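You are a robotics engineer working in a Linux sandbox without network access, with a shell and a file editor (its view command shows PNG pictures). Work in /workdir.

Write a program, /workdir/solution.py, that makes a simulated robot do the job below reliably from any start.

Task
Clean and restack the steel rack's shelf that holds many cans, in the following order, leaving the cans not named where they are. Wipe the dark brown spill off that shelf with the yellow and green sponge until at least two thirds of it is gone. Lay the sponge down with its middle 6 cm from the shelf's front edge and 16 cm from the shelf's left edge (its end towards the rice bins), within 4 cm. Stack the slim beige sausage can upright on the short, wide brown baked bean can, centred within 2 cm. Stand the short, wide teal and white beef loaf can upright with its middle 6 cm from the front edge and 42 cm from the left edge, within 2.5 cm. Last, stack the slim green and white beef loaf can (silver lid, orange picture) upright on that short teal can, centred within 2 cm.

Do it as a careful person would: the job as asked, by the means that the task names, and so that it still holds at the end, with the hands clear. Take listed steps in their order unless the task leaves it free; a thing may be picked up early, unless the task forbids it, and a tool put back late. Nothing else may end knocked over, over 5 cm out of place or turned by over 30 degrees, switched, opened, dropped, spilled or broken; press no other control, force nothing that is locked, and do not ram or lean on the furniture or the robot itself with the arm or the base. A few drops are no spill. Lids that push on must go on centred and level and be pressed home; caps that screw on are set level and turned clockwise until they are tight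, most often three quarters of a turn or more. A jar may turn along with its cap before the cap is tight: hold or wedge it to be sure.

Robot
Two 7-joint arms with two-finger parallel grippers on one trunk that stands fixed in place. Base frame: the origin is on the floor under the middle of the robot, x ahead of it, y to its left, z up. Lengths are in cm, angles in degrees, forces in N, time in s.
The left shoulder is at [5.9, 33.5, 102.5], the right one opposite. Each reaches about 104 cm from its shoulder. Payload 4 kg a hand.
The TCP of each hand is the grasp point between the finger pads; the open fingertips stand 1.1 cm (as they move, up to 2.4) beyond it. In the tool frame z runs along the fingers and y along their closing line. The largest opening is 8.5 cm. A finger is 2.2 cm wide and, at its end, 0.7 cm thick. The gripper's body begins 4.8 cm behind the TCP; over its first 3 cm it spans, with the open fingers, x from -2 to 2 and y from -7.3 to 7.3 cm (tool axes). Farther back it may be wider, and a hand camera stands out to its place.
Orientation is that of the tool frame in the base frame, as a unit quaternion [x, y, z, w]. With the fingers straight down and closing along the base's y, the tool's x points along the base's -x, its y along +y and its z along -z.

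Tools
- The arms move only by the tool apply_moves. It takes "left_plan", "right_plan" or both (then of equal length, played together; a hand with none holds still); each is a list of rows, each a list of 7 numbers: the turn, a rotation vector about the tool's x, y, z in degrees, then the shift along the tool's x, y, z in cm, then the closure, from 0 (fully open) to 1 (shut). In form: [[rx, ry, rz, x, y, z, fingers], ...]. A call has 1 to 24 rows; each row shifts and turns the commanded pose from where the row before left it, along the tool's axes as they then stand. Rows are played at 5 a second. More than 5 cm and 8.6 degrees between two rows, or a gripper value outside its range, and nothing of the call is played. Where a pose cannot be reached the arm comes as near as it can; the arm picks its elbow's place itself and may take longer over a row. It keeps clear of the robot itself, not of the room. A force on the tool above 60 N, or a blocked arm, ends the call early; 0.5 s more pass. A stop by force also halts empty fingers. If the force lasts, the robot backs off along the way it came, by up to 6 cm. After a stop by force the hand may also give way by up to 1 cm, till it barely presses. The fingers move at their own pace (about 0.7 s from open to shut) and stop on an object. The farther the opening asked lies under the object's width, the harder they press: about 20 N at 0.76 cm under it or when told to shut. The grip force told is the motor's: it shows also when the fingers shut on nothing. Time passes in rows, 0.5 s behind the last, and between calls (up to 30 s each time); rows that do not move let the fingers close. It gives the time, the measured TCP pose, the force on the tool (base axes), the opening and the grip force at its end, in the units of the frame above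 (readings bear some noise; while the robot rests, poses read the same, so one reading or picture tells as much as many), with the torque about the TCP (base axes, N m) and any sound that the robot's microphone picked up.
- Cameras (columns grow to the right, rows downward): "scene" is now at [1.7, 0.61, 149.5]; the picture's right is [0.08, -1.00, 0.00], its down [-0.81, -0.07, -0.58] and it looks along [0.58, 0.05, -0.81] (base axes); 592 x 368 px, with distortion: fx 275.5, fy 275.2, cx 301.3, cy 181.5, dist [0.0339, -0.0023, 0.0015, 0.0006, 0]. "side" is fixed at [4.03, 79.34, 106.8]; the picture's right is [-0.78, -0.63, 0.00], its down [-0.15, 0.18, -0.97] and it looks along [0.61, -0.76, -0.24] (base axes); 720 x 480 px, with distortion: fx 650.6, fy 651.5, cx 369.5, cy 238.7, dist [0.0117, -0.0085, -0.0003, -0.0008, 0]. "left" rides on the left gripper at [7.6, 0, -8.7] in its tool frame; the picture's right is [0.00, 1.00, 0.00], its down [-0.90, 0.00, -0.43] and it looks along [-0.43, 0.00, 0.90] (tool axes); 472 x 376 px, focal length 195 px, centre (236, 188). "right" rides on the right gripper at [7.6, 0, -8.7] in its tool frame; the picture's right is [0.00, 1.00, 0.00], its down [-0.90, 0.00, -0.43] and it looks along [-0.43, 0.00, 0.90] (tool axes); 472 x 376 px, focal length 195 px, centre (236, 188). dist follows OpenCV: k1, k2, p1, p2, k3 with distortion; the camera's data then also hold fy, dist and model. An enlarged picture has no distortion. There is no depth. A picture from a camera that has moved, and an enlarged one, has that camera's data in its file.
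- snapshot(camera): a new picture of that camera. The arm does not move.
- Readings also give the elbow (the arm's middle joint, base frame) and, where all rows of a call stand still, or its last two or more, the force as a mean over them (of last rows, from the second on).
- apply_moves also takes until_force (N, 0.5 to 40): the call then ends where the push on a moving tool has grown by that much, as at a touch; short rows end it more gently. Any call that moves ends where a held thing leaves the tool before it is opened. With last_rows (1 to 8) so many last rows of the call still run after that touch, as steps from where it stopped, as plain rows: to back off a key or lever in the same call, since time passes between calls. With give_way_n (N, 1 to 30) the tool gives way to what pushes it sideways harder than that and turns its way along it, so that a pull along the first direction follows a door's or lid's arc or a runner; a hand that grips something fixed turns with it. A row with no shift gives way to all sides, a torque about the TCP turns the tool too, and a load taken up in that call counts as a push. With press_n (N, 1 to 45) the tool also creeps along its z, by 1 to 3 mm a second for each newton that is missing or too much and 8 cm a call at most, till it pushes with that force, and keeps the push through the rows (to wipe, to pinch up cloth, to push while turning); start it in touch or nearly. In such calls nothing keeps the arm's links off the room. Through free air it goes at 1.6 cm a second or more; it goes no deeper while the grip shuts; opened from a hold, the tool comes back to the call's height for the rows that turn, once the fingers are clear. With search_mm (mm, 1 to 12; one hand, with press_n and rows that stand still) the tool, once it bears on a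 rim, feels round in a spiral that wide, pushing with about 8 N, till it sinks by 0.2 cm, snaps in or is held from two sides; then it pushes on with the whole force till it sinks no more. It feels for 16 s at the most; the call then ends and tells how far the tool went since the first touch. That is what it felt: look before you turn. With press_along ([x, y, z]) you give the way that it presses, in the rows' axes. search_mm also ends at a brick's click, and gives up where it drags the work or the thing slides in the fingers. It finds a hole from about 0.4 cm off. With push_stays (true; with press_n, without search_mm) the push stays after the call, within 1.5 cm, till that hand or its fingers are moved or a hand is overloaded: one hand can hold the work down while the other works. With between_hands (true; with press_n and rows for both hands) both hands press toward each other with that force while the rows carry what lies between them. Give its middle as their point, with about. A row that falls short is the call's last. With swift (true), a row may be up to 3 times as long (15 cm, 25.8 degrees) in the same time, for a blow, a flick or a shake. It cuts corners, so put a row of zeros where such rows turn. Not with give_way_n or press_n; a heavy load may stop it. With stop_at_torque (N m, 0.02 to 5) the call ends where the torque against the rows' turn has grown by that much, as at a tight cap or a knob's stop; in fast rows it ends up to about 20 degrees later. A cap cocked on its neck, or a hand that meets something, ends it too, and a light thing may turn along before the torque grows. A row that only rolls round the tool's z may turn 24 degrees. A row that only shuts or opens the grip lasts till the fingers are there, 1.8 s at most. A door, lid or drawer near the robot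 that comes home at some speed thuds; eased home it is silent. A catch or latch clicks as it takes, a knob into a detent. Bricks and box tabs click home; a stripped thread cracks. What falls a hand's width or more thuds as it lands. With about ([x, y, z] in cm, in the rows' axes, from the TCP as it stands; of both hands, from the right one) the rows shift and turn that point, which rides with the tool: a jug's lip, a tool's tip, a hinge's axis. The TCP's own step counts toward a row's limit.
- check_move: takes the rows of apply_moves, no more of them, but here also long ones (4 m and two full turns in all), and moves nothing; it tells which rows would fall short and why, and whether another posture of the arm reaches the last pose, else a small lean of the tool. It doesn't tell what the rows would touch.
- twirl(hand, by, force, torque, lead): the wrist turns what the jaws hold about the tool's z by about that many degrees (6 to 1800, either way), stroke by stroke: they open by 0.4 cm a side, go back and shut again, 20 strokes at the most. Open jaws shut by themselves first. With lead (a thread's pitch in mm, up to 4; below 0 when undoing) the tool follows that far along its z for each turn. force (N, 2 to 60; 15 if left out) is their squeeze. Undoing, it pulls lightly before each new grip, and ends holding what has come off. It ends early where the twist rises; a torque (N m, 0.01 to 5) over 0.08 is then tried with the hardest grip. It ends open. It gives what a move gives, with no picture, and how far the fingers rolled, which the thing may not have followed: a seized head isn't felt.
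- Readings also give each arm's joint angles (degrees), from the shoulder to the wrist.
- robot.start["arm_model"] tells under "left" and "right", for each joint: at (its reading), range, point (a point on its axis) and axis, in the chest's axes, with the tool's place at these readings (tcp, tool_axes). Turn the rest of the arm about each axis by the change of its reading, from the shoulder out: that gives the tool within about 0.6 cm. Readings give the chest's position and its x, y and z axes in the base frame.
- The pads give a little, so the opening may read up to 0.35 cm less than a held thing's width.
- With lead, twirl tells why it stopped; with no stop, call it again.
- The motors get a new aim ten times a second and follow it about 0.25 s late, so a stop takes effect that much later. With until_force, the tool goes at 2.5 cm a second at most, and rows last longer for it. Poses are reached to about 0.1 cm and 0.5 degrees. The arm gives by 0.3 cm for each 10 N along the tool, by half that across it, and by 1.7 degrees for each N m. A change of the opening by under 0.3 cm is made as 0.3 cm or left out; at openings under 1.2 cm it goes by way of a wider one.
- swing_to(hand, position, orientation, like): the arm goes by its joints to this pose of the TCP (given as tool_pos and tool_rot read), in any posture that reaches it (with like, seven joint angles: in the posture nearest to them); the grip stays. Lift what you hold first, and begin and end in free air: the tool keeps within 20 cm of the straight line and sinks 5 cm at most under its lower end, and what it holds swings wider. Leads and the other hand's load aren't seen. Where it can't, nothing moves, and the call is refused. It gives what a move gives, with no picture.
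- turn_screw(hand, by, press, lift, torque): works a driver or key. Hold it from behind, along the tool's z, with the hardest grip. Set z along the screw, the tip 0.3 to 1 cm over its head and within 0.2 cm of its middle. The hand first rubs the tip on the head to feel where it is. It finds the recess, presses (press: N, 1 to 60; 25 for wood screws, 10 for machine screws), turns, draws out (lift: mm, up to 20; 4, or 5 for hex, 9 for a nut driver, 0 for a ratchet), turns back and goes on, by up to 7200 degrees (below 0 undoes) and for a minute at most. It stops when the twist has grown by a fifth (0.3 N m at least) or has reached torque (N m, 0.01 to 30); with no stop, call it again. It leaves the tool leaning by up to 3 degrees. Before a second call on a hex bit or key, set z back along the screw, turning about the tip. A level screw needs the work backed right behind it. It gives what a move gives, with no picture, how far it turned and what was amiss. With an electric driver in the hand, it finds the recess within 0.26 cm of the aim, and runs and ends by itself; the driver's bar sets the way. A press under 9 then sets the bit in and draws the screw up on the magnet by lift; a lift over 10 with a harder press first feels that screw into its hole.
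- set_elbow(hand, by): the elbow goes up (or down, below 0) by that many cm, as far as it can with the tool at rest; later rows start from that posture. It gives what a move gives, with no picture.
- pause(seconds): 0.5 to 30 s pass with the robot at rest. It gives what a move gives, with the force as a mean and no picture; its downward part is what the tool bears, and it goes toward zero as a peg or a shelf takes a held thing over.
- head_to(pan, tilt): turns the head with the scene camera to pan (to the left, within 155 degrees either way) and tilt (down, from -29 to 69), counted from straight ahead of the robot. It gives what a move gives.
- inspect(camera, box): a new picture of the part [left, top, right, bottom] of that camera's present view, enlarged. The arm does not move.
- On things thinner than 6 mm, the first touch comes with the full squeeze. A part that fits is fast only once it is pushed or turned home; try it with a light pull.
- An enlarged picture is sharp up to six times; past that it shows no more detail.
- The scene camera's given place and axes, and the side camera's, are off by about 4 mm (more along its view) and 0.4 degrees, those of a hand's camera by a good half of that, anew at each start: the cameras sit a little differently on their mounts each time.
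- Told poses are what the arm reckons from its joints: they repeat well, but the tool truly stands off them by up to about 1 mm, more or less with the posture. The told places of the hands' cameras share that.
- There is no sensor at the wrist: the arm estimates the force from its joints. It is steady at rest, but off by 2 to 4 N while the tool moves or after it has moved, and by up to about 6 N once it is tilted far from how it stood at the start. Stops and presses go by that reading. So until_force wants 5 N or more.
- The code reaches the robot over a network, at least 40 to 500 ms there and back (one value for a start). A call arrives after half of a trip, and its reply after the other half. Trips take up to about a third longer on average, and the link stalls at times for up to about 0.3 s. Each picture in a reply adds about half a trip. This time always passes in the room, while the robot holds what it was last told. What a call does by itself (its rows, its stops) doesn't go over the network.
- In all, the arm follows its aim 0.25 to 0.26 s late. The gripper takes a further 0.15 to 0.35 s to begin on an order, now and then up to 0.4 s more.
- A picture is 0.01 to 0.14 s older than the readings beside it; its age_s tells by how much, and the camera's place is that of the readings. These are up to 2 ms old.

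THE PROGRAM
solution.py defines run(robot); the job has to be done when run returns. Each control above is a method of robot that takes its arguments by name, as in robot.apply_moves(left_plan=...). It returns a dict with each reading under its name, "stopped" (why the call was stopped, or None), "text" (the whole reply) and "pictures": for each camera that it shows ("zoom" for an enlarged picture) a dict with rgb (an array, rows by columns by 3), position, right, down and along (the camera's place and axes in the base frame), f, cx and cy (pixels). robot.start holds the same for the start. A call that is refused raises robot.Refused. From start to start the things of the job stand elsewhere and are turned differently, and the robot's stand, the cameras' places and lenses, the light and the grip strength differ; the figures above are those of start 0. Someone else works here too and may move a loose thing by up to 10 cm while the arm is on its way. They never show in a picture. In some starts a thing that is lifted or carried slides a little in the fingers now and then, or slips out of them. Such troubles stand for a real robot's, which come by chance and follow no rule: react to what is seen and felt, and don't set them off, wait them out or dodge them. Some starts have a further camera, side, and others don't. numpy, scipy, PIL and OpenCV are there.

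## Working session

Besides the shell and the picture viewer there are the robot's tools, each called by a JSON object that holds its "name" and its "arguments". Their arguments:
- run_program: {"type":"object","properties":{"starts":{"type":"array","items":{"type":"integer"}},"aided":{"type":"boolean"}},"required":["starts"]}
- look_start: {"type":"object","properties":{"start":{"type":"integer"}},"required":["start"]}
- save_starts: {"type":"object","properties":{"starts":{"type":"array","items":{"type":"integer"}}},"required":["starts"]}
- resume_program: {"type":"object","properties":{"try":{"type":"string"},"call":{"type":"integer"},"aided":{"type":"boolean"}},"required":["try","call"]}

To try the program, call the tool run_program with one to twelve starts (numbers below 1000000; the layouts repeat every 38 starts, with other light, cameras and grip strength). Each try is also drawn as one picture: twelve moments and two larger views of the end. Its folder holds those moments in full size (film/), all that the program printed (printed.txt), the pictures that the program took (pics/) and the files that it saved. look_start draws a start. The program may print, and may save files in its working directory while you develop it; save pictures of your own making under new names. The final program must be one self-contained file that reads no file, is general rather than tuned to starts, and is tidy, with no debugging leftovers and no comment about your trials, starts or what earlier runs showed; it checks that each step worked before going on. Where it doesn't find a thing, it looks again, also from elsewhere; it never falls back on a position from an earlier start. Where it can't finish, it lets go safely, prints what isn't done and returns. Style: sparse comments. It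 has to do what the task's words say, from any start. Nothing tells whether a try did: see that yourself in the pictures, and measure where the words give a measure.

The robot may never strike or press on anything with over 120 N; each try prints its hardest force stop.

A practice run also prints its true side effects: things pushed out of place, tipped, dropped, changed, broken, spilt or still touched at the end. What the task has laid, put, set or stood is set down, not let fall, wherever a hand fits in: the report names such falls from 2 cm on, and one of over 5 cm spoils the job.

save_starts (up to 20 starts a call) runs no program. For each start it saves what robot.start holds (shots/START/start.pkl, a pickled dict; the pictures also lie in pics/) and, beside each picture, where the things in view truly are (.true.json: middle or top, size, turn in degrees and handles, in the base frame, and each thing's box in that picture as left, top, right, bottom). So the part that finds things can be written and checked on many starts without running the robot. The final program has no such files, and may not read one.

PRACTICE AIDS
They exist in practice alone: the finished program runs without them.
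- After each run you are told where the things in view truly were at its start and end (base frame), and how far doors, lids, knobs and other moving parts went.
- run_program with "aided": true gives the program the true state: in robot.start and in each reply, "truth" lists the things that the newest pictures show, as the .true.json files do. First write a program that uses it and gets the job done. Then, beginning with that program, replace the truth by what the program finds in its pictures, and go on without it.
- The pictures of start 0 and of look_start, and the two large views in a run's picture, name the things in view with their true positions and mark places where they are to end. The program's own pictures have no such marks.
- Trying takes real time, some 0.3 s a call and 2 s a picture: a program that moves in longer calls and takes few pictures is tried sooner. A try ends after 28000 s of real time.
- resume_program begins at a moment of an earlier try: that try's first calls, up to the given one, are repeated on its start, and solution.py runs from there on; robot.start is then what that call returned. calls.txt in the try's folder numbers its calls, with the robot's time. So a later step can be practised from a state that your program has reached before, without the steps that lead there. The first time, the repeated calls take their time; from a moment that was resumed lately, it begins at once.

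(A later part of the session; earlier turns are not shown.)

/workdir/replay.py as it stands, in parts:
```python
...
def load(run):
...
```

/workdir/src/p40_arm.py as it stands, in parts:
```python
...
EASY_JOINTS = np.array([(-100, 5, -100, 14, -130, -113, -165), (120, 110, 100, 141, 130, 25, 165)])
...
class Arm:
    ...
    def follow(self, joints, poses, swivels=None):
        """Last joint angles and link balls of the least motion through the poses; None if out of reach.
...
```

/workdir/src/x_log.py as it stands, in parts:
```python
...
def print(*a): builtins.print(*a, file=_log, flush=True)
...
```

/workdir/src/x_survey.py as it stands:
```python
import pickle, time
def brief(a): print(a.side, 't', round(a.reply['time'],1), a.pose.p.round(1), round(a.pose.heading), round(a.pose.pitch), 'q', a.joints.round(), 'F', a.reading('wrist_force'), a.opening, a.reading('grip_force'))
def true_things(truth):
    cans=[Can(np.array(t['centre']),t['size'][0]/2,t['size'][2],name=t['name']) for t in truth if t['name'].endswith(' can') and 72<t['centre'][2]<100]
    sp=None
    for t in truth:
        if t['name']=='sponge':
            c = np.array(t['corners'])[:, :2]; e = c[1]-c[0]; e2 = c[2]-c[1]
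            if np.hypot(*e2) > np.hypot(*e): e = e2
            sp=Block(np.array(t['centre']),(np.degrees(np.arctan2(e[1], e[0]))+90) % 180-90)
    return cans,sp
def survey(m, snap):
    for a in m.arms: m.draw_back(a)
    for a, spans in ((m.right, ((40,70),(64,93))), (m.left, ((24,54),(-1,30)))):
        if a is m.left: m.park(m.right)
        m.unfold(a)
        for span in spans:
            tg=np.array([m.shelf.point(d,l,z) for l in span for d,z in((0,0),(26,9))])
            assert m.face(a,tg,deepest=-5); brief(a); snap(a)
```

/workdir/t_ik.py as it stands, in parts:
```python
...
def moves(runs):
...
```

```bash
cd /workdir && cat src/p55_transfer.py src/p60_watch.py
```

```text
# The hand takes the approach and looks, then goes through the moves; the later poses and the spot
# tell where it will work after that.
Plan = namedtuple("Plan", "opening approach moves later spot")
Landing = namedtuple("Landing", "carry down away spot")

LIFT, STACKING_LIFTS = 1.8, (3.0, 2.2, 1.4)
SPONGE_GRIP, TWIST_OPENING = 4.4, 3.4


def awkwardness(arm, pose, room):
    return 1.5 * np.exp(-room / 0.6) + ((pose.heading - 0.7 * arm.bearing(pose.p)) / 70) ** 2


def loaded_space(mover, arm, pose, held, without=None, headway=0.0):
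    """The room for a hand that holds a thing and keeps that much headway over the cans."""
    points = (held.outline() - pose.p) @ pose.R
    opening, slack = (SPONGE_GRIP, 0.6) if isinstance(held, Block) else (2 * held.radius, 0.3)
    space = mover.workspace(arm, opening, without, np.column_stack([points, np.full(len(points), slack)]))
    space.things = [replace(thing, height=thing.height + 2 * headway) if isinstance(thing, Can) else thing
                    for thing in space.things]
    return space


def plan_landing(mover, arm, joints, start, held, spots, without=None):
    """How to bring a thing, held as it is at start, upright onto the first of the spots that can be had."""
    tilt = np.cross(held.axis, UP)
    righting = turn_about(unit(tilt), np.degrees(np.arctan2(np.linalg.norm(tilt), held.axis[2])))
    empty = mover.workspace(arm, FULL_OPENING, without)
    retreats = [(6, 5), (1, 5)] if isinstance(held, Block) else [(held.radius + 5, 0), (held.radius + 2.5, 2)]
    for spot, lift in itertools.product(spots, STACKING_LIFTS if spots[0][2] > SHELF_HEIGHT + 1 else [LIFT]):
        loaded = loaded_space(mover, arm, start, held, without, lift - 0.8 if lift != LIFT else 0.0)
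        there, found = start.turned(righting, held.foot).shifted(spot - held.foot), []
        for turn in range(-120, 121, 8):
            down = there.turned(turn_about(UP, turn), spot)
            away = next(filter(empty.within_reach, (down.backed(*retreat) for retreat in retreats)), None)
            if away and empty.within_reach(down) and loaded.clearance([down.shifted(lift * UP)])[0] > 0:
                room = empty.clearance([down, away]).min()
                if room > 0:
                    cost = awkwardness(arm, down, room) + abs(turn) / 300 - apart(away.p, down.p) / 15
                    found.append((cost, down, away))
        for _, down, away in sorted(found, key=lambda entry: entry[0])[:4]:
            route = loaded.route(joints, start, down.shifted(lift * UP), tries=20)
            if route and empty.passable(route[1], [down, away]) is not None:
                return Landing(route[0], down, away, spot)
    return None


def reachable(mover, arm, thing, choices, limit=60):
    """Of the choices (cost, opening, standoff, moves), those that the arm can carry out, the best first.

    Each comes as (opening, approach, moves, last joint angles)."""
    def cost(choice):
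        return choice[0] + 0.15 * (not arm.pose.near(choice[2], 1.5, 4))

    for _, opening, standoff, moves in sorted(choices, key=cost)[:limit]:
        route = mover.workspace(arm, opening).route(arm.joints, arm.pose, standoff, tries=15)
        if route:
            space = mover.workspace(arm, opening, thing)
            joints = space.passable(space.elbow_up(route[1], standoff), [standoff, *moves])
            if joints is not None:
                yield opening, route[0], moves, joints


def side_grasps(mover, arm, can, tight):
    """Ways to take a can between level pads; the tight ones leave little play, or use only the fingertips."""
    plays, shorts, pitches = ((1.0,), (0, 0.9), (13, 20, 27, 35, 45)) if tight else ((1.8, 3.1), (0,), (13, 20, 27, 35))
    headings = range(-72, 73, 4) if tight else range(-66, 67, 6)
    for opening in {min(2 * can.radius + play, FULL_OPENING) for play in plays}:
        space = mover.workspace(arm, opening, can)
        for heading, pitch, below, short in itertools.product(headings, pitches, (4.3, 3.5, 2.7, 1.9), shorts):
            grasp = Pose.aimed(can.top - below * UP, heading, pitch).backed(short)
            if (not space.within_reach(grasp) or space.clearance([grasp])[0] < 0
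                    or (can.distance(grasp.place(space.hand[:, :3])) - space.hand[:, 3]).min() < 0.35):
                continue
            for standoff in filter(space.within_reach, (grasp.backed(8, 2), grasp.backed(5.5, 3), grasp.backed(3, 5))):
                room = space.clearance(standoff.towards(grasp, np.linspace(0, 1, 5))).min()
                if room > 0:
                    cost = awkwardness(arm, grasp, room) + pitch / 50 - 0.2 * below - 0.2 * opening + short / 2
                    yield cost, opening, standoff, [grasp]
                    break


def plan_can(mover, arm, can, spots):
    for tight in (False, True):
        tried = Counter()
        for opening, approach, moves, joints in reachable(mover, arm, can, side_grasps(mover, arm, can, tight)):
            lifted = moves[-1].shifted(LIFT * UP)
            kind = round(lifted.pitch), round(lifted.p[2], 1)
            tried[kind] += 1
            if tried[kind] <= 2 and len(tried) <= 4:
                landing = plan_landing(mover, arm, joints, lifted, can.carried(moves[-1], lifted), spots, can)
                if landing:
                    return Plan(opening, approach, moves, [*landing.carry, landing.down, landing.away], landing.spot)
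    return None


def tips_at(point, heading, pitch, opening):
    """The pose that puts the lowest edge of the fingertips at the point."""
    pose = Pose.aimed(point, heading, pitch)
    return pose.shifted(-pose.R @ (-1.1, 0, fingertip(opening)))


def sponge_standoff(space, pose, lift):
    poses = (pose.backed(back, lift) for back in (6, 3))
    return next((pose for pose in poses if space.within_reach(pose, 0.3) and space.clearance([pose])[0] > 0), None)


def sponge_grasps(mover, arm, sponge):
    """Ways to take the sponge across its width."""
    space = mover.workspace(arm, FULL_OPENING, mover.sponge)
    for skew, pitch, ahead in itertools.product((0, -5, 5, -10, 10), (45, 38, 32), (0.6, -0.8)):
        heading = half_turn(sponge.yaw + skew)
        grasp = tips_at(sponge.foot + ahead * level(heading) + 0.7 * UP, heading, pitch, SPONGE_GRIP)
        standoff, moves = sponge_standoff(space, grasp, 5), [grasp.backed(1, 2.8), grasp]
        if abs(heading) < 70 and standoff and space.within_reach(moves[0], 0.5):
            room = space.clearance(moves).min()
            if room > 0.2:
                yield (awkwardness(arm, grasp, room) + (skew / 14) ** 2 - pitch / 60 - ahead / 5,
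                       FULL_OPENING, standoff, moves)


def sponge_shifts(mover, arm, sponge):
    """Slides along the sponge's length and turns after them that make it easier to take, the best first."""
    space, found = mover.workspace(arm, TWIST_OPENING, sponge), []

    def room(middle, turns):
        return space.room(np.array([Block(middle + 3 * UP, sponge.yaw + turn).outline() for turn in turns]), 0).min()

    for slide, turn in itertools.product((0, -3, 3, -6, 6, -9, 9), (0, -30, 30, -45, 45, -60, 60)):
        there = Block(sponge.middle + slide * level(sponge.yaw), sponge.yaw + turn)
        depths = mover.shelf.local([sponge.middle, there.middle])[:, 0]
        free = room(there.middle, np.linspace(0, 1.1 * turn, 4))
        if (not (slide or turn) or depths[1] < min(3.0, depths[0] - 1) or free < -0.3
                or room((sponge.middle + there.middle) / 2, [0]) < min(0, room(sponge.middle, [0]))):
            continue
        ease = min((choice[0] for choice in sponge_grasps(mover, arm, there)),
                   default=8 - min(room(there.middle, range(0, 180, 30)), 3))
        found.append((ease + abs(slide) / 8 + abs(turn) / 90 + np.exp(-free / 0.6) + (half_turn(there.yaw) / 60) ** 2,
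                      there.middle - sponge.middle, turn))
    return [entry[1:] for entry in sorted(found, key=lambda entry: entry[0])]


def sponge_twists(mover, arm, sponge, slide, turn):
    """Ways to slide and turn the sponge under the pressing fingertips; it lags behind them."""
    space = mover.workspace(arm, TWIST_OPENING, sponge)
    touch = sponge.foot + (SPONGE_SIZE[2] - 0.7) * UP + (0 if turn else 2 * unit(slide))
    for heading, pitch in itertools.product(range(-66, 67, 6), (50, 42, 35)):
        press = tips_at(touch, heading, pitch, TWIST_OPENING)
        turned = [press.shifted(slide).turned(turn_about(UP, angle), sponge.middle + slide)
                  for angle in np.linspace(0, turn + 10 * np.sign(turn), 4)]
        standoff = sponge_standoff(space, press, 3)
        moves = [press.shifted(2 * UP), press, *turned, turned[-1].shifted(3 * UP)]
        if standoff and abs(turned[-1].heading) < 70 and all(map(space.within_reach, moves)):
            room = space.clearance(moves).min()
            if room > 0.2:
                yield (awkwardness(arm, press, room) + awkwardness(arm, turned[-1], room) - pitch / 60,
                       TWIST_OPENING, standoff, moves)


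def plan_sponge(mover, arm, sponge, spot):
    """A plan to take the sponge or, where the hand does not fit round it, to turn it first."""
    for opening, approach, moves, _ in reachable(mover, arm, sponge, sponge_grasps(mover, arm, sponge)):
        return Plan(opening, approach, moves, [], spot)
    for slide, turn in sponge_shifts(mover, arm, sponge):
        twists = sponge_twists(mover, arm, sponge, slide, turn)
        for opening, approach, moves, _ in reachable(mover, arm, sponge, twists, 8):
            return Plan(opening, approach, moves, [], spot)
    return None


def plan_strokes(mover, arm, stained):
    """The way to the start of a stroke along the shelf over the stained points, and the stroke's end."""
    shelf, held, found = mover.shelf, arm.cargo, []
    space = loaded_space(mover, arm, arm.pose, held)
    depths, spans = shelf.local(stained)[:, :2].T
    stations = np.arange(spans.min() - 4, spans.max() + 4.5, 1.0)
    for yaw, shift in itertools.product(range(-40, 41, 10), (0, -1, 1, -2.5, 2.5)):
        turned = arm.pose.turned(turn_about(UP, half_turn(shelf.yaw + yaw - held.yaw)), held.foot)
        depth = max((depths.min() + depths.max()) / 2 + shift, 3.5)
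        poses = [turned.shifted(foot - held.foot) for foot in shelf.point(depth, stations, LIFT)]
        free = (space.clearance(poses) > 0.3) & [space.within_reach(pose, 0.5) for pose in poses]
        for is_free, run in itertools.groupby(zip(free, poses), key=lambda pair: pair[0]):
            run = [pose for _, pose in run]
            if is_free and len(run) > 5:
                reached = [held.carried(arm.pose, pose).distance(stained + (LIFT + 1) * UP) < -0.5 for pose in run]
                cost = (abs(yaw) / 300 + abs(shift) / 40 + awkwardness(arm, run[0], 9) / 10
                        - np.any(reached, 0).mean() - len(run) / 100)
                found.append((cost, *sorted((run[0], run[-1]), key=lambda pose: apart(pose.p, arm.pose.p))))
    for _, first, last in sorted(found, key=lambda entry: entry[0])[:12]:
        route = space.route(arm.joints, arm.pose, first, tries=60)
        if route and space.passable(route[1], [first, last]) is not None:
            return route[0], last
    return None


class Watcher(Mover):
    """Keeps track of the shelf and of what is on it."""

    def view(self, pic):
        cargo = [arm.cargo for arm in self.arms if arm.held]
        view = View(pic, np.vstack([arm.balls() for arm in self.arms]), cargo)
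        view.hide_behind(self.things())
        view.balance(self.shelf)
        return view

    def hand_view(self, arm):
        return self.view(arm.picture())

    def cargo_view(self, arm):
        return View(arm.picture(), arm.balls())

    def head_view(self):
        return self.view(self.robot.snapshot(camera="scene")["pictures"]["scene"])

    def locate_shelf(self):
        views = [View(self.robot.start["pictures"]["scene"])]
        for pan, tilt in ((0, 44), (15, 54), (-15, 36)):
            self.robot.head_to(pan=pan, tilt=tilt)
            views.append(View(self.robot.snapshot(camera="scene")["pictures"]["scene"]))
            self.shelf, match = find_shelf(views[-2:])
            if match > 0.22:
                return
        raise Failed("the rack was not found")

    def scan(self, arm, middles, deepest):
        """Pictures, each from another place, of the stretches of shelf round these distances from its left edge."""
        views = []
        for middle in middles:
            span = np.clip((middle - 14, middle + 14), 0, SHELF_WIDTH)
            targets = np.vstack([self.shelf.point(0, span), self.shelf.point(26, span, 9)])
            if self.face(arm, targets, deepest=deepest, unlike=views):
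                views.append(self.hand_view(arm))
        return views

    def survey(self):
        self.locate_shelf()
        for arm in self.arms:
            self.draw_back(arm)
        self.unfold(self.right)
        views = self.scan(self.right, (52, 68, 80), -5)
        self.park(self.right)
        self.unfold(self.left)
        views += self.scan(self.left, (40, 24, 12), -5)
        self.shelf = refine_shelf(views, self.shelf)
        self.take_stock(views)
        return views

    def take_stock(self, views):
        self.cans = track_cans(views, self.shelf, self.cans)
        for view in views:
            view.balance(self.shelf)
            for can in self.cans:
                read_label(view, can)
        for name, size in CAN_SIZES.items():
            best = max((can for can in self.cans if not can.name), key=lambda can: likeness(can, name), default=None)
            if best and not self.known(name) and likeness(best, name) > LIKENESS[name]:
                best.middle = best.foot + UP * size[1] / 2
                best.name, (best.radius, best.height) = name, size
        for name, base in STACKS.items():
            if self.known(base) and not self.known(name):
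                self.cans += filter(None, [find_stacked(views, name, self.known(base))])
        self.check_sponge(views)

    def check_sponge(self, views):
        """Note where the sponge lies; tells whether it is still known."""
        def plain(sponge):
            around = sponge.middle + UP + np.array([r * level(a) for r in (2, 4, 5.5) for a in range(0, 360, 30)])
            return np.any([view.sees(around) for view in views if apart(view.eye, sponge.middle) < 38], 0).mean() > 0.85

        if not any(isinstance(arm.held, Block) for arm in self.arms):
            sponge, match = find_sponge(views, self.shelf)
            if match > SPONGE_MATCH and (plain(sponge) or not self.sponge or plain(self.sponge)):
                self.sponge = sponge
            elif self.sponge and plain(self.sponge):
                self.sponge = None
                return False
        return True

    def glance(self, arm):
        """Compare one picture with what is known; gives the things that are no longer where they were."""
        view, gone, sponge = self.hand_view(arm), [], self.sponge
        for can in self.cans:
            view.hide_behind(self.things(can))
            if share_seen(view, can, 36) > 0.6 and not confirm([view], can, CAN_MATCH * (1 if can.name else 0.7)):
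                gone.append(can)
        view.hide_behind(self.cans)
        return gone if self.check_sponge([view]) else gone + [sponge]

    def search(self, point):
        """Look from several places at the part of the shelf round a point."""
        across = np.clip(self.shelf.local(point)[1], 14, SHELF_WIDTH - 14)
        arms = sorted((arm for arm in self.arms if not arm.held), key=lambda arm: -arm.sign * point[1])
        middles = across + np.array([-9, 0, 9]) * arms[0].sign
        views = self.scan(arms[0], middles, 2)
        if len(views) < 3 and len(arms) > 1:
            self.park(arms[1])
            views = self.scan(arms[0], middles, 2)
        if views:
            self.take_stock(views)
        return views

    def all_as_known(self, arm):
        """Look with one hand and search for what has been moved; tells whether nothing had."""
        gone = self.glance(arm)
        if gone:
            self.search(gone[0].middle)
        return not gone

    def known(self, name):
        return next((thing for thing in self.things() if thing.name == name), None)

    def find(self, name):
        for across in (None, 18, 46, 74):
            if across:
                self.search(self.shelf.point(0, across))
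            if self.known(name):
                return self.known(name)
        raise Failed(f"the {name} was not found")

    def forget(self, thing):
        self.cans = [can for can in self.cans if can is not thing]
        self.sponge = None if thing is self.sponge else self.sponge

    def remember(self, thing):
        if isinstance(thing, Block):
            self.sponge = thing
        else:
            self.cans.append(thing)
```

```bash
cd /workdir && cat src/p70_job.py src/x_log.py src/x_run2.py build.sh ed.py t_ik.py
```

```text
Goal = namedtuple("Goal", "words done attempt")


class Job(Watcher):
    """The steps of the task, each tried again until it is seen to be done."""

    ATTEMPTS = 8

    def __init__(self, robot):
        super().__init__(robot)
        self.spill = self.stained = self.grasp = None
        self.wipes = 0

    def holder(self):
        return next((arm for arm in self.arms if arm.held), None)

    def reach(self, name, make_plan):
        """Bring a hand before a thing, planning anew after each look until the plan holds."""
        ready = None
        for _ in range(8):
            thing = self.find(name)
            for arm in sorted(self.arms, key=lambda arm: -arm.sign * thing.middle[1]):
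                plan = make_plan(arm, thing)
                if plan:
                    break
            else:
                raise Blocked(f"no free way to take the {name}", thing.middle)
            if arm is ready and arm.pose.near(plan.approach[-1], 2, 8):
                return arm, thing, plan
            self.make_way(arm, plan.approach + plan.moves + plan.later, plan.spot)
            arm.asked_opening = plan.opening
            self.drive(arm, plan.approach)
            ready = arm if self.all_as_known(arm) else None
        raise Failed(f"the {name} could not be pinned down")

    def take(self, arm, thing, plan):
        """Put the fingers round a thing, make sure that it is still there, and lift it."""
        arm.asked_opening, expected = plan.opening, thing.middle.copy()
        arm.move(*plan.approach, *plan.moves, speed=8, within=0.25)
        gone, thing = self.glance(arm), self.known(thing.name)
        if thing and thing not in gone and apart(thing.middle, expected) < 1.2:
            arm.set_opening(SPONGE_GRIP if thing is self.sponge else 0.0)
            if arm.grips(thing):
                self.note_grasp(arm, thing)
                arm.move(arm.pose.shifted(LIFT * UP), speed=5)
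                return
            arm.set_opening(plan.opening)
        arm.move(*plan.moves[::-1], plan.approach[-1], speed=8)
        self.search(expected)
        raise Failed("the grasp missed")

    def note_grasp(self, arm, thing):
        """The closing fingers centre a thing, and take the soft sponge a little ahead with them."""
        self.forget(thing)
        across = arm.pose.R[:, 1]
        thing.middle = thing.middle + across * (across @ (arm.pose.p - thing.middle))
        if isinstance(thing, Block):
            thing.middle += 0.9 * level(arm.pose.heading)
        else:
            self.grasp = Grasp(thing, arm.pose, self.cargo_view(arm))
            confirm([self.grasp.view], thing)
        arm.hold(thing)

    def take_sponge(self, spot):
        for _ in range(6):
            arm, sponge, plan = self.reach(SPONGE, lambda arm, sponge: plan_sponge(self, arm, sponge, spot))
            if plan.opening != TWIST_OPENING:
                self.take(arm, sponge, plan)
                return arm
            arm.move(*plan.approach, *plan.moves[:2], speed=6, within=0.2)
            arm.move(*plan.moves[2:], speed=4)
            self.sponge = sponge.carried(plan.moves[1], plan.moves[-2])
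        raise Failed("the sponge could not be turned to the hand")

    def take_can(self, name, spots):
        arm, can, plan = self.reach(name, lambda arm, can: plan_can(self, arm, can, spots()))
        self.take(arm, can, plan)
        return arm

    def check_cargo(self, arm):
        if not arm.grips(arm.held):
            raise Failed(f"the {arm.held.name} slipped")
        if isinstance(arm.held, Can):
            fit = fit_held(self.grasp, arm.pose, self.cargo_view(arm))
            if fit.match > HELD_MATCH:
                arm.hold(fit)

    def put(self, arm, spots):
        """Carry the held thing to its place and set it down, looking at both before and above the place."""
        for _ in range(8):
            self.check_cargo(arm)
            landing = plan_landing(self, arm, arm.joints, arm.pose, arm.cargo, spots())
            if landing is None:
                raise Blocked(f"no free way to the place for the {arm.held.name}", spots()[0])
            self.make_way(arm, [*landing.carry, landing.down, landing.away], landing.spot)
            if not self.all_as_known(self.other(arm)):
                continue
            if apart(arm.pose.p, landing.down.p) < 1.2 and arm.pose.near(landing.down, 4.5, 9):
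                break
            poses = sweep([arm.pose, *landing.carry], 1.7, 4)
            short = list(itertools.takewhile(lambda pose: apart(pose.p, landing.spot) > 8, poses))
            arm.move(*(short if len(short) > 2 and landing.spot[2] > SHELF_HEIGHT + 1 else poses), speed=9)
        else:
            raise Failed(f"the place for the {arm.held.name} could not be pinned down")
        arm.move(*landing.carry, speed=5, within=0.2)
        if isinstance(arm.held, Block):
            arm.move(landing.down, speed=4)
        elif not arm.touch_down(arm.pose.p[2] - landing.down.p[2]):
            arm.move(landing.carry[-1], speed=5)
            self.search(landing.spot)
            raise Failed(f"nothing bore the {arm.held.name}")
        self.release(arm, arm.cargo.carried(arm.pose, landing.down), landing.away.shifted(arm.pose.p - landing.down.p))

    def release(self, arm, thing, away):
        arm.hold(None)
        self.remember(thing)
        arm.set_opening(FULL_OPENING)
        arm.move(away, speed=7)

    def free_spots(self, point, *avoid):
        """Roomy spots on the front of the shelf, away from where things are to go, the nearest first."""
        spots = self.shelf.point(*np.meshgrid(np.arange(6, 19, 3), np.arange(12, 84, 3))).reshape(-1, 3)
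        room = np.min([thing.distance(spots + 2 * UP) for thing in self.things() if apart(thing.middle, point) > 1]
                      + [np.linalg.norm((spots - place)[:, :2], axis=1) - 5
                         for place in (self.shelf.point(*TEAL_PLACE), self.shelf.point(*SPONGE_PLACE), *avoid)], 0)
        return list(spots[np.argsort(np.linalg.norm(spots - point, axis=1) - 6 * np.minimum(room, 7))[:8]])

    def recover(self):
        """After a trouble: set aside what is still held, or see where it went."""
        for arm in self.arms:
            if arm.held:
                arm.wait(1.0)
                where = arm.cargo.foot
                if arm.grips(arm.held):
                    self.put(arm, lambda: self.free_spots(where))
                else:
                    arm.hold(None)
                    arm.set_opening(FULL_OPENING)
                    self.search(where)

    def make_room(self, place):
        """Set aside the can next to a blocked place, of those that the task moves anyway."""
        cans = [can for can in self.cans if can.name in (SAUSAGE, TEAL, GREEN) and not can.stacked]
        for can in sorted(cans, key=lambda can: apart(can.middle, place)):
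            if apart(can.middle, place) < 13:
                with suppress(Blocked):
                    self.bring(can.name, lambda: self.free_spots(can.foot, place))
                    return

    def spots_round(self, place, leeway):
        centre = self.shelf.point(*place)
        return [centre] + [centre + leeway * level(heading) for heading in (90, -90, 135, -135, 180, 45, -45, 0)]

    def look_round(self):
        views = self.survey()
        for across in (None, 46, 18, 74):
            if across:
                views = self.search(self.shelf.point(0, across)) + [self.head_view()]
            for view in views:
                view.hide_behind(self.things())
            self.spill = self.stained = find_spill(views, self.shelf, self.things())
            if self.spill is not None:
                return
        raise Failed("the spill was not found")

    def wipe_once(self):
        cells = self.shelf.grid(SPILL_CELL)
        spot = cells[self.stained].mean(0)
        arm = self.holder() or self.take_sponge(spot)
        strokes = plan_strokes(self, arm, cells[self.stained])
        if strokes is None:
            raise Blocked("no free way over the spill", spot)
        carry, last = strokes
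        self.make_way(arm, [*carry, last], spot)
        if not self.all_as_known(self.other(arm)):
            return
        arm.move(*carry, speed=9)
        ends = [pose.shifted(-(LIFT + 0.25) * UP) for pose in (carry[-1], last)]
        arm.move(ends[0], speed=4)
        arm.move(ends[1], *ends, ends[0], speed=7)
        arm.move(carry[-1], speed=4)
        shadow = Block(arm.cargo.middle, arm.cargo.yaw, np.add(SPONGE_SIZE, (3, 3, 6)))
        stained, shown = stains([self.hand_view(self.other(arm)), self.hand_view(arm), self.head_view()],
                                self.shelf, [shadow, *self.things()])
        nearby = cv2.dilate(self.spill.astype(np.uint8), np.ones((25, 65))) > 0
        self.stained = np.where(shown, stained & nearby, self.stained)
        self.wipes += 1

    def wiped(self):
        return self.wipes > 0 and self.stained.sum() < (0.15 if self.wipes < 3 else 0.28) * self.spill.sum()

    def bring(self, name, spots):
        """Put a thing on the first of the spots that can be had; what stands on it is set aside first."""
        if self.holder() and self.holder().held.name != name:
            self.recover()
        arm, thing = self.holder(), self.known(name)
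        if not arm and not thing:
            self.find(name)
            return
        if not arm:
            for can in self.cans:
                if can.name and apart(can.foot, thing.foot) < 4 and can.foot[2] > thing.middle[2]:
                    self.bring(can.name, lambda: self.free_spots(thing.foot))
            arm = self.take_sponge(spots()[0]) if name == SPONGE else self.take_can(name, spots)
        self.put(arm, spots)
        self.all_as_known(arm)

    def stands_at(self, name, spot, tolerance):
        return self.known(name) is not None and np.linalg.norm(self.known(name).foot - spot) < tolerance

    def goals(self):
        def put_at(name, place, leeway, tolerance):
            return Goal(f"put the {name} in its place",
                        lambda: self.shelf and self.stands_at(name, self.shelf.point(*place), tolerance),
                        lambda: self.bring(name, lambda: self.spots_round(place, leeway)))

        def stack(name, base):
            return Goal(f"stack the {name} on the {base}",
                        lambda: self.known(base) and self.stands_at(name, self.known(base).top, 1.4),
                        lambda: self.bring(name, lambda: [self.find(base).top]))

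        return [Goal("wipe the spill", self.wiped, self.wipe_once), put_at(SPONGE, SPONGE_PLACE, 2.2, 3.0),
                stack(SAUSAGE, BEANS), put_at(TEAL, TEAL_PLACE, 1.2, 1.8), stack(GREEN, TEAL)]

    def undone(self):
        return [goal for goal in self.goals() if not goal.done()]

    def last_look(self):
        """Draw both hands out of the shelf and look it over from there."""
        self.take_stock(self.scan(self.right, (58, 70), -5) + self.scan(self.left, (34, 22), -5))

    def work(self):
        """Attend to the first goal that is not met, until a last look shows that all are."""
        self.look_round()
        attempts, trouble = Counter(), None
        while max(attempts.values(), default=0) < self.ATTEMPTS:
            attempts[len(self.undone())] += 1
            try:
                if trouble:
                    self.recover()
                if isinstance(trouble, Blocked):
                    self.make_room(trouble.place)
                trouble = None
                if self.undone():
                    self.undone()[0].attempt()
                if not self.undone():
                    self.last_look()
                if not self.undone():
                    return
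            except (Failed, self.robot.Refused) as failure:
                trouble = failure
        raise Failed(trouble or "it did not come out right")

    def let_go(self):
        """Set down what is held, on a free spot or else right where it is, and draw the hands out."""
        troubles = Failed, self.robot.Refused
        with suppress(*troubles):
            self.recover()
        for arm in self.arms:
            with suppress(*troubles):
                if arm.held:
                    arm.touch_down(arm.cargo.foot[2] - SHELF_HEIGHT)
                    self.release(arm, arm.cargo, arm.pose.backed(6))
            with suppress(*troubles):
                if self.cans:
                    self.scan(arm, [SHELF_WIDTH / 2 - 24 * arm.sign], -5)


def run(robot):
    job = Job(robot)
    try:
        job.work()
    except (Failed, robot.Refused) as trouble:
        job.let_go()
        print(f"Stopped: {trouble}. Not done: {'; '.join(goal.words for goal in job.undone()) or 'the last check'}.")
import builtins, pickle, time, traceback
_log = open('log.txt', 'w')
def print(*a): builtins.print(*a, file=_log, flush=True)
CALLS = []
class Spy:
    def __init__(s, robot): s._r = robot; s.start = robot.start; s.Refused = robot.Refused; s.n = 0; s.last = None
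    def __getattr__(s, name):
        f = getattr(s._r, name)
        def call(**kw):
            t = time.time(); r = f(**kw); s.n += 1; s.last = r
            side = kw.get('hand') or ('left' if 'left_plan' in kw else 'right' if 'right_plan' in kw else None)
            CALLS.append((name, kw, {k: v for k, v in r.items() if k not in ('pictures',)}))
            if side and name != 'check_move':
                P = Pose(np.array(r[side+'_tool_pos']), Rotation.from_quat(r[side+'_tool_rot']).as_matrix())
                extra = {k: v for k, v in r.items() if not k.startswith(('left', 'right', 'chest', 'head')) and k not in ('stopped', 'text', 'time', 'truth', 'pictures')}
                print('  #%d %.0fs(%.0f)' % (s.n, r['time'], time.time()-t), name[:5], side[0], len(kw.get(side+'_plan', [])), P.p.round(1), round(P.heading), round(P.pitch), 'q', np.round(r[side+'_joint angles']).astype(int).tolist(), 'F', r[side+'_wrist_force'], r[side+'_opening'], r[side+'_grip_force'], (r['stopped'] or '')[:110], extra or '')
            return r
        return call


TRUE = {}
TN = {SAUSAGE: 'sausage can', BEANS: 'baked bean can', TEAL: 'family size beef loaf can', GREEN: 'small beef loaf can', SPONGE: 'sponge'}
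def note_truth(r):
    for t in r.get('truth') or []:
        if 'centre' in t and (t['name'].endswith(' can') and 'brine' not in t['name'] and t['centre'][1] > -60 or t['name'] == 'sponge'):
            old = TRUE.get(t['name']); TRUE[t['name']] = np.array(t['centre'])
            if old is not None and np.linalg.norm(old-t['centre']) > 0.35: print('      true move', t['name'], old, '->', np.array(t['centre']), t.get('tilt', ''))
def err(t):
    return (t.middle-TRUE[TN[t.name]]).round(1) if t and TN.get(t.name) in TRUE else t and t.middle.round(1)
_fit_held = fit_held
def fit_held(grasp, pose, view):
    can = grasp.can.carried(grasp.pose, pose); f = _fit_held(grasp, pose, view); print('    held fit', round(f.match, 2), 'foot moved', f.foot-can.foot, 'axis', f.axis, 'err', err(can), '->', err(f)); return f
_find_sponge = find_sponge
def find_sponge(views, shelf):
    b, m = _find_sponge(views, shelf)
    if m > .45: print('    sponge', round(m, 2), shelf.local(b.middle)[:2].round(1), round(b.yaw), 'err', err(b))
    return b, m
Failed.__init__ = lambda s, t: (Exception.__init__(s, t), print('    TROUBLE', t))[0]
class Dev(Job):
    rec = []
    def cargo_view(s, arm):
        v = super().cargo_view(arm); s.record(v.pic); return v
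    def view(s, pic):
        s.record(pic); return super().view(pic)
    def bring(s, name, spots):
        print('STEP', name); super().bring(name, spots)
    def make_room(s, place):
        print('STEP ROOM'); super().make_room(place)
    def last_look(s):
        print('STEP LL'); super().last_look(); print('    UNDONE', [g.words for g in s.undone()])
    def record(s, pic):
        note_truth(s.robot.last)
        s.rec.append(dict(pic=pic, truth=s.robot.last.get('truth'), call=s.robot.n, tag=[f.name for f in traceback.extract_stack()[-7:-2]], balls=np.vstack([b.balls() for b in s.arms]), shelf=(*s.shelf.corner[:2], s.shelf.yaw),
            things=[dict(vars(t)) for t in s.things()], cargo=[(a.side, dict(vars(a.cargo))) for a in s.arms if a.held], poses={b.side: (b.pose.p, b.pose.R, b.opening) for b in s.arms}))
    def take_stock(s, views):
        super().take_stock(views)
        print('    STOCK', len(views), 'views', len(s.cans), 'cans; shelf', s.shelf.corner, round(s.shelf.yaw, 2), ' '.join('%s %.2f/%.2f %s' % (c.name[:5], likeness(c, c.name), max(likeness(o, c.name) for o in s.cans if o is not c), err(c)) for c in s.cans if c.name))
    def glance(s, arm):
        gone = super().glance(arm); print('    glance', arm.side[0], len(s.rec)-1, 'GONE %s' % [(t.name, s.shelf.local(t.middle).round(1).tolist()) for t in gone] if gone else '', ' '.join('%s %s' % (c.name[:2], err(c)[:2]) for c in s.cans if c.name and apart(c.middle, arm.pose.p) < 15)); return gone
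    def wipe_once(s):
        super().wipe_once(); print('    WIPED', s.stained.sum()/16, 'of', s.spill.sum()/16)
_run = run
def run(robot):
    global Job
    np.set_printoptions(precision=2, suppress=True, linewidth=200)
    Job = Dev
    try: _run(Spy(robot))
    except Exception as e: print(traceback.format_exc()); builtins.print('EXC', repr(e))
    finally:
        pickle.dump(Dev.rec, open('rec.pkl', 'wb'))
        pickle.dump(CALLS, open('calls.pkl', 'wb'))
        for l in open('log.txt'):
            if l.startswith('Stopped'): builtins.print(l)
cd /workdir/src; cat p[0-7]*.py x_log.py x_run2.py > ../solution.py
def sub(p,*pairs):
    import glob
    p=glob.glob('/workdir/src/'+p+'*')[0] if '/' not in p else p
    s=open(p).read()
    for a,b in zip(pairs[::2],pairs[1::2]):
        if isinstance(a,tuple):
            i=s.index(a[0]); j=s.index(a[1],i) if a[1] else len(s); s=s[:i]+b+s[j:]
        else:
            assert a in s,a; s=s.replace(a,b)
    open(p,'w').write(s)
from replay import *
def moves(runs):
    for run in runs:
        try: calls=pickle.load(open(run+'/calls.pkl','rb'))
        except Exception: continue
        last=None
        for n,(name,kw,r) in enumerate(calls):
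            if name=='apply_moves' and last and not r['stopped']:
                side='left' if 'left_plan' in kw else 'right'; a=getattr(M,side); a.reply=last; P=a.pose; j=a.joints; ps=[]
                for row in kw[side+'_plan']:
                    P=Pose(P.p+P.R@row[3:6],P.R@Rotation.from_rotvec(row[:3],degrees=True).as_matrix()); ps.append(P)
                yield run,n+1,a,j,ps,np.array(r[side+'_joint angles'])
            if 'left_tool_pos' in r: last=r
M=Job(Mock(0,globals()))
if __name__=='__main__':
    EASY_JOINTS[0]=-180; EASY_JOINTS[1]=180; N=0
    for run,n,a,j,ps,j1 in moves(sorted(glob.glob('runs/00[7-9]*')+glob.glob('runs/01*'))):
        f=a.follow(j,ps); N+=1
        if f is None or abs(f[0]-j1).max()>20: print(run[5:],n,a.side[0],len(ps),j.astype(int).tolist(),'pred',f and f[0].astype(int).tolist(),'real',j1.astype(int).tolist())
    print(N)
```

```bash
cd /workdir && cat replay.py && ls runs | tr '\n' ' ' && python t_ik.py | awk '$2>4' | cut -c1-170 | tail -45
```

```text
"""offline state of a dev run"""
import sys,time,glob,traceback,pickle
from mock import *
for f in sorted(glob.glob('/workdir/src/p[0-7]*.py'))+['/workdir/src/x_survey.py']: exec(compile(open(f).read(),f,'exec'))
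np.set_printoptions(precision=2,suppress=True,linewidth=200)
def mk(d): return Can(**{k:v for k,v in d.items() if k in Can.__dataclass_fields__}) if 'radius' in d else Block(d['middle'],d['yaw'])
def load(run):
    rec,calls=pickle.load(open(run+'/rec.pkl','rb')),pickle.load(open(run+'/calls.pkl','rb'))
    if int(run.split('/')[-1][:3])<=10:
        st=pickle.load(open('/workdir/shots/%s/start.pkl'%run.split('start')[1],'rb'))
        for side in('left','right'):
            e=mount_error(View(st['pictures'][side]),Pose(np.array(st[side+'_tool_pos']),Rotation.from_quat(st[side+'_tool_rot']).as_matrix()))
            for x in rec:
                p=x['pic']
                if p['f']<200 and np.linalg.norm(np.array(p['position'])-x['poses'][side][0]-x['poses'][side][1]@(7.6,0,-8.7))<1.5: x['pic']=dict(p,position=p['position']+e@(p['right'],p['down'],p['along']))
    for x in rec: x['side']=next((side for side in('left','right') if np.linalg.norm(np.array(x['pic']['position'])-x['poses'][side][0]-x['poses'][side][1]@(7.6,0,-8.7))<2),'head')
    return rec,calls
def state(run,k=-1,call=None):
    rec,calls=load(run); x=rec[k]; s=int(run.split('start')[1])%38
    R=Mock(s,globals()); m=Job(R); [R.state.update(c[2]) for c in calls[:call or x['call']]]
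    for a in m.arms: a.reply=dict(R.state)
    m.shelf=Shelf(*x['shelf'])
    for t in x['things']: m.remember(mk(t))
    for side,t in x['cargo']: getattr(m,side).hold(mk(t))
    return m,x
def mkview(x,cargo=True):
    v=View(x['pic'],x['balls'],[mk(t) for _,t in x['cargo']] if cargo else []); v.hide_behind([mk(t) for t in x['things']]); v.balance(Shelf(*x['shelf'])); return v
def draw(v,things,sc=1):
    im=cv2.resize(np.ascontiguousarray(v.rgb[...,::-1]).astype(np.uint8),None,fx=sc,fy=sc,interpolation=cv2.INTER_CUBIC)
    for c in things:
        o=c.outline()
        if ((o-v.eye)@v.axes[2]).min()<1: continue
        uv=((v.project(o)+.5)*sc-.5)
        for ring in ((uv[:16],uv[32:]) if isinstance(c,Can) else [cv2.convexHull(uv[1::2].astype('f4'))[:,0]]): cv2.polylines(im,[np.round(ring*8).astype(np.int32)],True,(0,255,255) if c.name else (0,255,0),1,cv2.LINE_AA,3)
    return im
003_start0 004_start0 005_start0 006_start10 007_start11 007_start3 007_start5 008_start20 008_start25 008_start7 009_start11 009_start20 009_start24 009_start7 010_start12 010_start16 010_start18 010_start2 010_start20 010_start24 010_start31 010_start36 010_start5 010_start9 011_start1 011_start11 011_start18 011_start31 011_start36 011_start4 011_start5 011_start6 012_start1 012_start11 012_start18 012_start31 012_start36 012_start4 012_start6 012_start8 008_start25 15 l 4 [14, 45, 0, 139, 0, -64, 0] pred [44, 54, -5, 121, -50, -64, 6] real [62, 55, 19, 122, -46, -49, -9]
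008_start7 14 l 5 [40, 45, 1, 139, 0, -65, -1] pred [62, 54, -3, 134, -62, -71, -7] real [77, 55, 16, 135, -58, -56, -17]
009_start11 7 r 6 [47, 45, 1, 137, 0, -63, 0] pred [69, 46, 3, 127, -69, -50, 4] real [90, 50, 32, 128, -63, -30, -8]
009_start11 101 l 10 [-15, 46, -1, 134, 61, -54, 2] pred [43, 47, -6, 137, -71, -60, -2] real [80, 55, 44, 138, -47, -25, -33]
009_start11 106 l 20 [80, 55, 44, 138, -47, -25, -33] pred [-16, 63, 42, 135, 89, -101, 10] real [-41, 54, 8, 135, 90, -70, 11]
009_start11 127 l 15 [49, 40, 0, 136, -74, -53, 2] pred [-42, 47, 13, 135, 98, -64, 3] real [-63, 48, -13, 134, 102, -45, 0]
009_start11 132 l 17 [-63, 48, -13, 134, 102, -45, 0] pred [30, 68, -43, 138, -90, -104, -17] real [56, 56, -7, 139, -90, -69, -17]
009_start24 26 l 9 [-6, 47, 15, 132, 24, -58, -13] pred [36, 61, 32, 95, -128, -34, 49] real [54, 83, 75, 95, -40, 30, -56]
010_start12 23 l 13 [70, 54, 4, 132, -99, -58, -7] pred [-18, 39, 10, 136, 59, -43, -11] real [-45, 42, -26, 135, 35, -25, 18]
010_start12 39 r 5 [34, 47, -11, 134, -12, -57, 10] pred [-10, 47, -7, 135, 62, -51, 5] real [-33, 56, -38, 134, 46, -29, 28]
010_start12 116 l 14 [-39, 46, 4, 135, 89, -58, 1] pred [43, 57, -20, 130, -89, -81, -5] real [66, 54, 10, 131, -93, -54, -5]
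010_start16 17 l 5 [39, 45, 1, 137, 0, -63, 0] pred [59, 46, 4, 128, -58, -49, 3] real [74, 49, 26, 128, -50, -36, -10]
010_start16 39 r 4 [25, 47, -5, 133, 4, -54, 4] pred [-11, 47, -6, 125, 71, -48, -6] real [-32, 54, -35, 125, 63, -26, 9]
010_start2 7 r 5 [33, 45, 1, 137, 0, -62, -1] pred [59, 48, 6, 119, -62, -43, 10] real [74, 51, 28, 120, -55, -30, -3]
010_start24 34 l 9 [29, 59, 12, 87, -118, -52, 43] pred [-11, 51, 15, 128, 34, -60, -12] real [-28, 51, -6, 128, 27, -52, 4]
010_start31 37 r 4 [35, 47, -10, 135, -11, -58, 8] pred [-3, 46, -7, 135, 55, -51, 5] real [-22, 53, -33, 134, 41, -35, 26]
010_start31 106 l 22 [78, 54, -1, 132, -100, -63, -7] pred [-24, 55, 16, 134, 80, -78, 7] real [-55, 58, -24, 133, 80, -43, 13]
010_start36 18 l 4 [16, 44, 0, 137, 0, -62, 0] pred [45, 48, 2, 116, -52, -43, 12] real [63, 51, 27, 117, -42, -30, -8]
010_start5 26 l 6 [-3, 46, 5, 129, 10, -51, -6] pred [-26, 55, -13, 88, 113, -30, -61] real [-52, 80, -73, 86, 68, 30, 14]
010_start5 72 l 5 [8, 42, -14, 131, -27, -52, 14] pred [-28, 56, -18, 119, 51, -48, 6] real [-42, 63, -38, 119, 41, -35, 25]
011_start11 7 r 6 [48, 45, 2, 137, 0, -62, -1] pred [70, 46, 5, 128, -69, -49, 4] real [91, 51, 33, 128, -63, -29, -9]
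011_start11 193 l 11 [19, 63, 0, 135, 27, -88, 8] pred [47, 43, -23, 138, -88, -70, 0] real [68, 40, 4, 139, -88, -51, 0]
011_start36 18 l 4 [16, 45, 0, 137, 0, -63, 0] pred [45, 48, 2, 116, -52, -43, 12] real [62, 51, 27, 117, -42, -30, -7]
011_start4 26 l 7 [-9, 46, 13, 134, 24, -58, -10] pred [39, 63, 26, 85, -119, -39, 48] real [60, 91, 83, 86, -49, 35, -50]
011_start5 27 l 5 [-5, 47, 4, 129, 10, -51, -4] pred [-30, 55, -21, 91, 112, -20, -61] real [-49, 71, -60, 90, 62, 17, 8]
011_start5 39 r 6 [-13, 54, 3, 132, 38, -71, 2] pred [34, 48, 0, 115, -43, -42, 13] real [54, 51, 28, 115, -28, -29, -14]
011_start5 136 r 5 [8, 61, -7, 114, 22, -65, 3] pred [32, 48, -3, 115, -44, -44, 16] real [46, 49, 16, 115, -36, -35, -1]
012_start11 7 r 6 [48, 45, 2, 137, 1, -62, -1] pred [70, 46, 5, 128, -69, -49, 4] real [90, 51, 32, 128, -62, -30, -9]
012_start11 35 r 11 [-5, 47, -7, 136, 43, -53, 7] pred [55, 41, -12, 138, -89, -63, 1] real [77, 41, 16, 138, -90, -43, 1]
012_start18 33 l 6 [46, 65, 42, 92, -78, -9, 18] pred [-1, 50, 0, 110, 22, -34, -7] real [-13, 53, -18, 110, 7, -31, 15]
012_start36 18 l 4 [17, 45, 0, 137, 0, -63, 0] pred [46, 48, 3, 116, -52, -43, 12] real [63, 51, 28, 117, -41, -30, -9]
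012_start4 27 l 7 [-6, 47, 17, 134, 25, -59, -13] pred [40, 64, 29, 85, -122, -37, 49] real [60, 89, 80, 86, -46, 32, -52]
012_start8 33 r 4 [18, 52, -10, 103, 8, -29, 5] pred [12, 62, -8, 132, 16, -84, 12] real [-2, 68, -28, 132, 14, -79, 32]
```

```bash
cd /workdir && python - <<'E'
import pickle,numpy as np
s=pickle.load(open('shots/0/start.pkl','rb'))
m=s['arm_model']['left']
for k in m: print(k,np.round(m[k],2).tolist())
E
grep -n "#" runs/012_start4/log.txt | cut -c1-150 | head -40
```

```text
at [-14.63, 30.59, -49.69, 83.43, 23.42, 76.67, 143.36]
range [[-175.0, 175.0], [-126.0, 126.0], [-175.0, 175.0], [2.0, 145.0], [-175.0, 175.0], [-117.0, 117.0], [-175.0, 175.0]]
point [[6.0, 33.0, -12.84], [5.86, 33.52, 0.0], [16.06, 36.84, 18.11], [26.12, 39.04, 36.47], [42.14, 26.48, 31.95], [50.43, 20.34, 29.53], [50.43, 20.29, 12.78]]
axis [[0.0, 0.0, -1.0], [-0.25, 0.97, 0.0], [0.49, 0.13, 0.86], [0.47, 0.79, -0.39], [0.78, -0.58, -0.23], [0.59, 0.8, -0.0], [0.0, -0.0, -1.0]]
1:  #3 6s(4) apply l 8 [35.8 32.9 89.3] -180 90 q [-49, 25, -64, 125, 30, 48, 146] F [-1.9, 1.7, -2.2] 8.5 0.1  
2:  #4 10s(4) apply r 10 [ 35.7 -32.9  89.3] -180 90 q [-51, 26, -67, 125, 32, 49, 144] F [0.1, 0.7, 0.3] 8.5 0.0  
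3:  #5 18s(10) swing r 0 [ 34.6 -24.8  89.3] 16 90 q [15, 12, -1, 126, 0, 42, 0] F [0.2, -0.1, -0.6] 8.5 0.2  
4:  #6 21s(4) apply r 8 [ 59.  -18.3  85.1] 16 30 q [15, 45, 0, 138, 1, -63, 0] F [0.0, 0.2, -0.6] 8.5 0.0  
5:  #7 23s(3) apply r 7 [60.4  3.2 82.1] 0 35 q [52, 52, 2, 103, -72, -42, 29] F [0.7, -0.2, 0.9] 8.5 0.0  
6:  #9 25s(2) apply r 5 [ 60.4 -13.   82.2] 0 35 q [35, 47, 1, 125, -38, -48, 5] F [-0.1, -0.1, 0.7] 8.5 0.1  
7:  #11 27s(3) apply r 4 [ 60.4 -25.   82.2] 0 35 q [16, 47, 1, 134, -15, -55, -1] F [-0.2, -0.2, 0.6] 8.5 0.0  
8:  #13 32s(6) apply r 18 [ 36.  -60.6 101. ] -88 14 q [23, 31, 24, 136, -97, -65, 17] F [0.7, -1.1, 0.0] 8.5 0.1  
9:  #14 33s(1) set_e r 0 [ 36.  -60.6 101. ] -88 14 q [23, 31, 24, 136, -97, -64, 17] F [0.8, -1.1, 0.0] 8.5 0.0  
10:  #15 42s(9) swing l 0 [34.7 25.2 89.3] -15 90 q [14, 12, -1, 126, 0, 42, 0] F [-0.4, -1.6, 0.4] 8.5 0.0  
11:  #16 44s(4) apply l 8 [59.2 18.8 85.4] -15 30 q [16, 45, 2, 138, 0, -63, -1] F [0.1, -1.1, 2.1] 8.5 0.0  
12:  #17 46s(2) apply l 2 [60.3 15.1 82.2] 0 35 q [41, 48, 12, 128, -29, -46, -6] F [0.3, -0.5, 3.0] 8.5 0.0  
13:  #19 48s(3) apply l 5 [60.2 31.  82.2] 0 35 q [14, 47, 13, 137, 3, -58, -12] F [0.3, 0.4, 3.2] 8.5 0.1  
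14:  #21 50s(2) apply l 4 [60.  43.1 82.3] 0 35 q [-6, 47, 18, 134, 26, -60, -14] F [0.5, 0.2, 1.2] 8.5 0.0  
15:  #22 51s(1) set_e l 0 [60.  43.  82.2] 0 35 q [-6, 47, 18, 134, 26, -60, -14] F [-0.2, -1.0, 1.3] 8.5 0.0  
18:  #24 65s(14) apply r 24 [60.  -1.3 86. ] 18 21 q [41, 52, -1, 124, -26, -65, 6] F [0.2, -0.1, 1.0] 8.5 0.0  
19:  #25 67s(2) apply r 4 [62.9  3.1 82.2] 48 26 q [9, 58, -19, 112, 24, -46, 11] F [-0.4, 0.1, 0.3] 8.5 0.0  
20:  #26 68s(2) set_e r 0 [63.   3.1 82.1] 48 26 q [20, 55, -3, 112, 29, -52, -4] F [-0.5, 0.3, -0.6] 8.5 0.1  
21:  #27 71s(3) apply l 7 [71.8 31.5 80. ] 52 32 q [60, 90, 81, 87, -46, 33, -53] F [-1.2, -0.5, 0.8] 8.5 0.1  
22:  #28 76s(5) set_e l 0 [71.7 31.5 80. ] 52 32 q [37, 63, 22, 86, 65, 42, -135] F [0.2, 0.2, 0.8] 8.5 0.1  
25:  #30 79s(5) apply l 7 [75.3 36.3 74.9] 51 32 q [31, 70, 23, 81, 71, 36, -138] F [0.5, -0.2, 1.1] 8.5 0.0  
28:  #32 82s(7) apply l 2 [75.4 36.3 75.2] 51 32 q [31, 70, 23, 81, 70, 36, -137] F [-1.5, -0.4, 4.4] 4.56 7.8  
29:  #33 83s(6) apply l 2 [75.2 36.3 76.7] 51 32 q [31, 68, 23, 82, 70, 37, -136] F [0.2, -0.3, 1.7] 4.52 6.1  
40:  #42 185s(86) apply l 14 [75.4 36.2 75.2] 51 32 q [31, 70, 24, 81, 70, 36, -137] F [0.3, 2.0, 4.9] 4.56 6.7 stopped in row 12 (left hand): the for
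41:  #43 187s(7) apply l 2 [75.2 36.2 75. ] 51 32 q [31, 70, 24, 81, 70, 36, -138] F [0.5, 2.0, 1.0] 8.5 0.0  
42:  #44 189s(4) apply l 5 [71.5 31.7 75.2] 51 32 q [37, 68, 23, 86, 68, 39, -141] F [0.0, -0.5, 1.6] 8.5 0.1  
43:  #45 202s(13) apply r 7 [ 59.4 -12.8  82.2] 0 35 q [39, 47, 5, 126, -36, -48, 1] F [0.1, 0.2, -0.6] 8.5 0.0  Traceback (most recent call last):
  File "<stdin>", line 4, in <module>
    return _wrapfunc(a, 'round', decimals=decimals, out=out)
    return _wrapit(obj, method, *args, **kwds)
    result = getattr(arr, method)(*args, **kwds)
numpy._core._exceptions._UFuncOutputCastingError: Cannot cast ufunc 'multiply' output from dtype('float64') to dtype('bool') with casting rule 'same_kind'
```

```bash
cd /workdir && cat > t_ik2.py <<'E'
from t_ik import *
EASY_JOINTS[0]=-180; EASY_JOINTS[1]=180
out=[]
for run,n,a,j,ps,j1 in moves(sorted(glob.glob('runs/00[7-9]*')+glob.glob('runs/01*'))):
    if n<=4: continue
    js=[j]
    for p in ps:
        f=a.follow(js[-1],[p])
        if f is None: break
        js.append(f[0])
    else:
        js=np.array(js); st=abs(np.diff(js,axis=0)).max(0)
        out.append((st.max(),st.argmax(),abs(js[-1]-j1).max(),*st,len(ps)))
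        if st.max()<10 and out[-1][2]>12: print(run,n,len(ps),st.round(),j.round(),js[-1].round(),j1.round())
o=np.array(out)
for lo,hi in ((0,3),(3,5),(5,7),(7,8),(8,9),(9,10),(10,11),(11,12),(12,13),(13,15),(15,20),(20,99)):
    k=(o[:,0]>=lo)&(o[:,0]<hi)
    if k.any(): print(lo,hi,k.sum(),np.percentile(o[k,2],(50,90,100)).round(1),np.bincount(o[k,1].astype(int),minlength=7))
E
python t_ik2.py
```

```text
runs/012_start31 60 10 [2. 2. 1. 4. 6. 7. 3.] [ 33.  60. -26. 137.  -9. -80.  23.] [  28.   79.  -30.  123.  -58. -112.   -0.] [ 40.  74. -16. 124. -65. -98.  -8.]
0 3 942 [0.3 0.7 3.3] [276 230   7 171 151  89  18]
3 5 255 [0.5 1.  2.7] [ 18   4   2  37 152  35   7]
5 7 205 [0.6 1.  2.2] [  1   0   0  13 166  14  11]
7 8 73 [ 0.6  1.2 14.5] [ 0  0  0  1 60  8  4]
8 9 84 [0.6 1.2 3.5] [ 0  0  1  2 59 17  5]
9 10 63 [0.6 1.2 8.4] [ 0  0  0  0 43 19  1]
10 11 40 [0.7 1.6 3.3] [ 0  0  0  1 33  6  0]
11 12 53 [ 2.7  8.1 28.4] [ 0  0  0  0 50  3  0]
12 13 34 [ 2.7 25.7 34.1] [ 0  0  0  0 33  1  0]
13 15 63 [12.6 24.9 51.2] [ 0  0  0  0 57  6  0]
15 20 113 [ 2.7 18.4 31.6] [ 0  0  0  0 45 67  1]
20 99 18 [ 17.4  99.9 105.1] [ 0  0  2  0 16  0  0]
```

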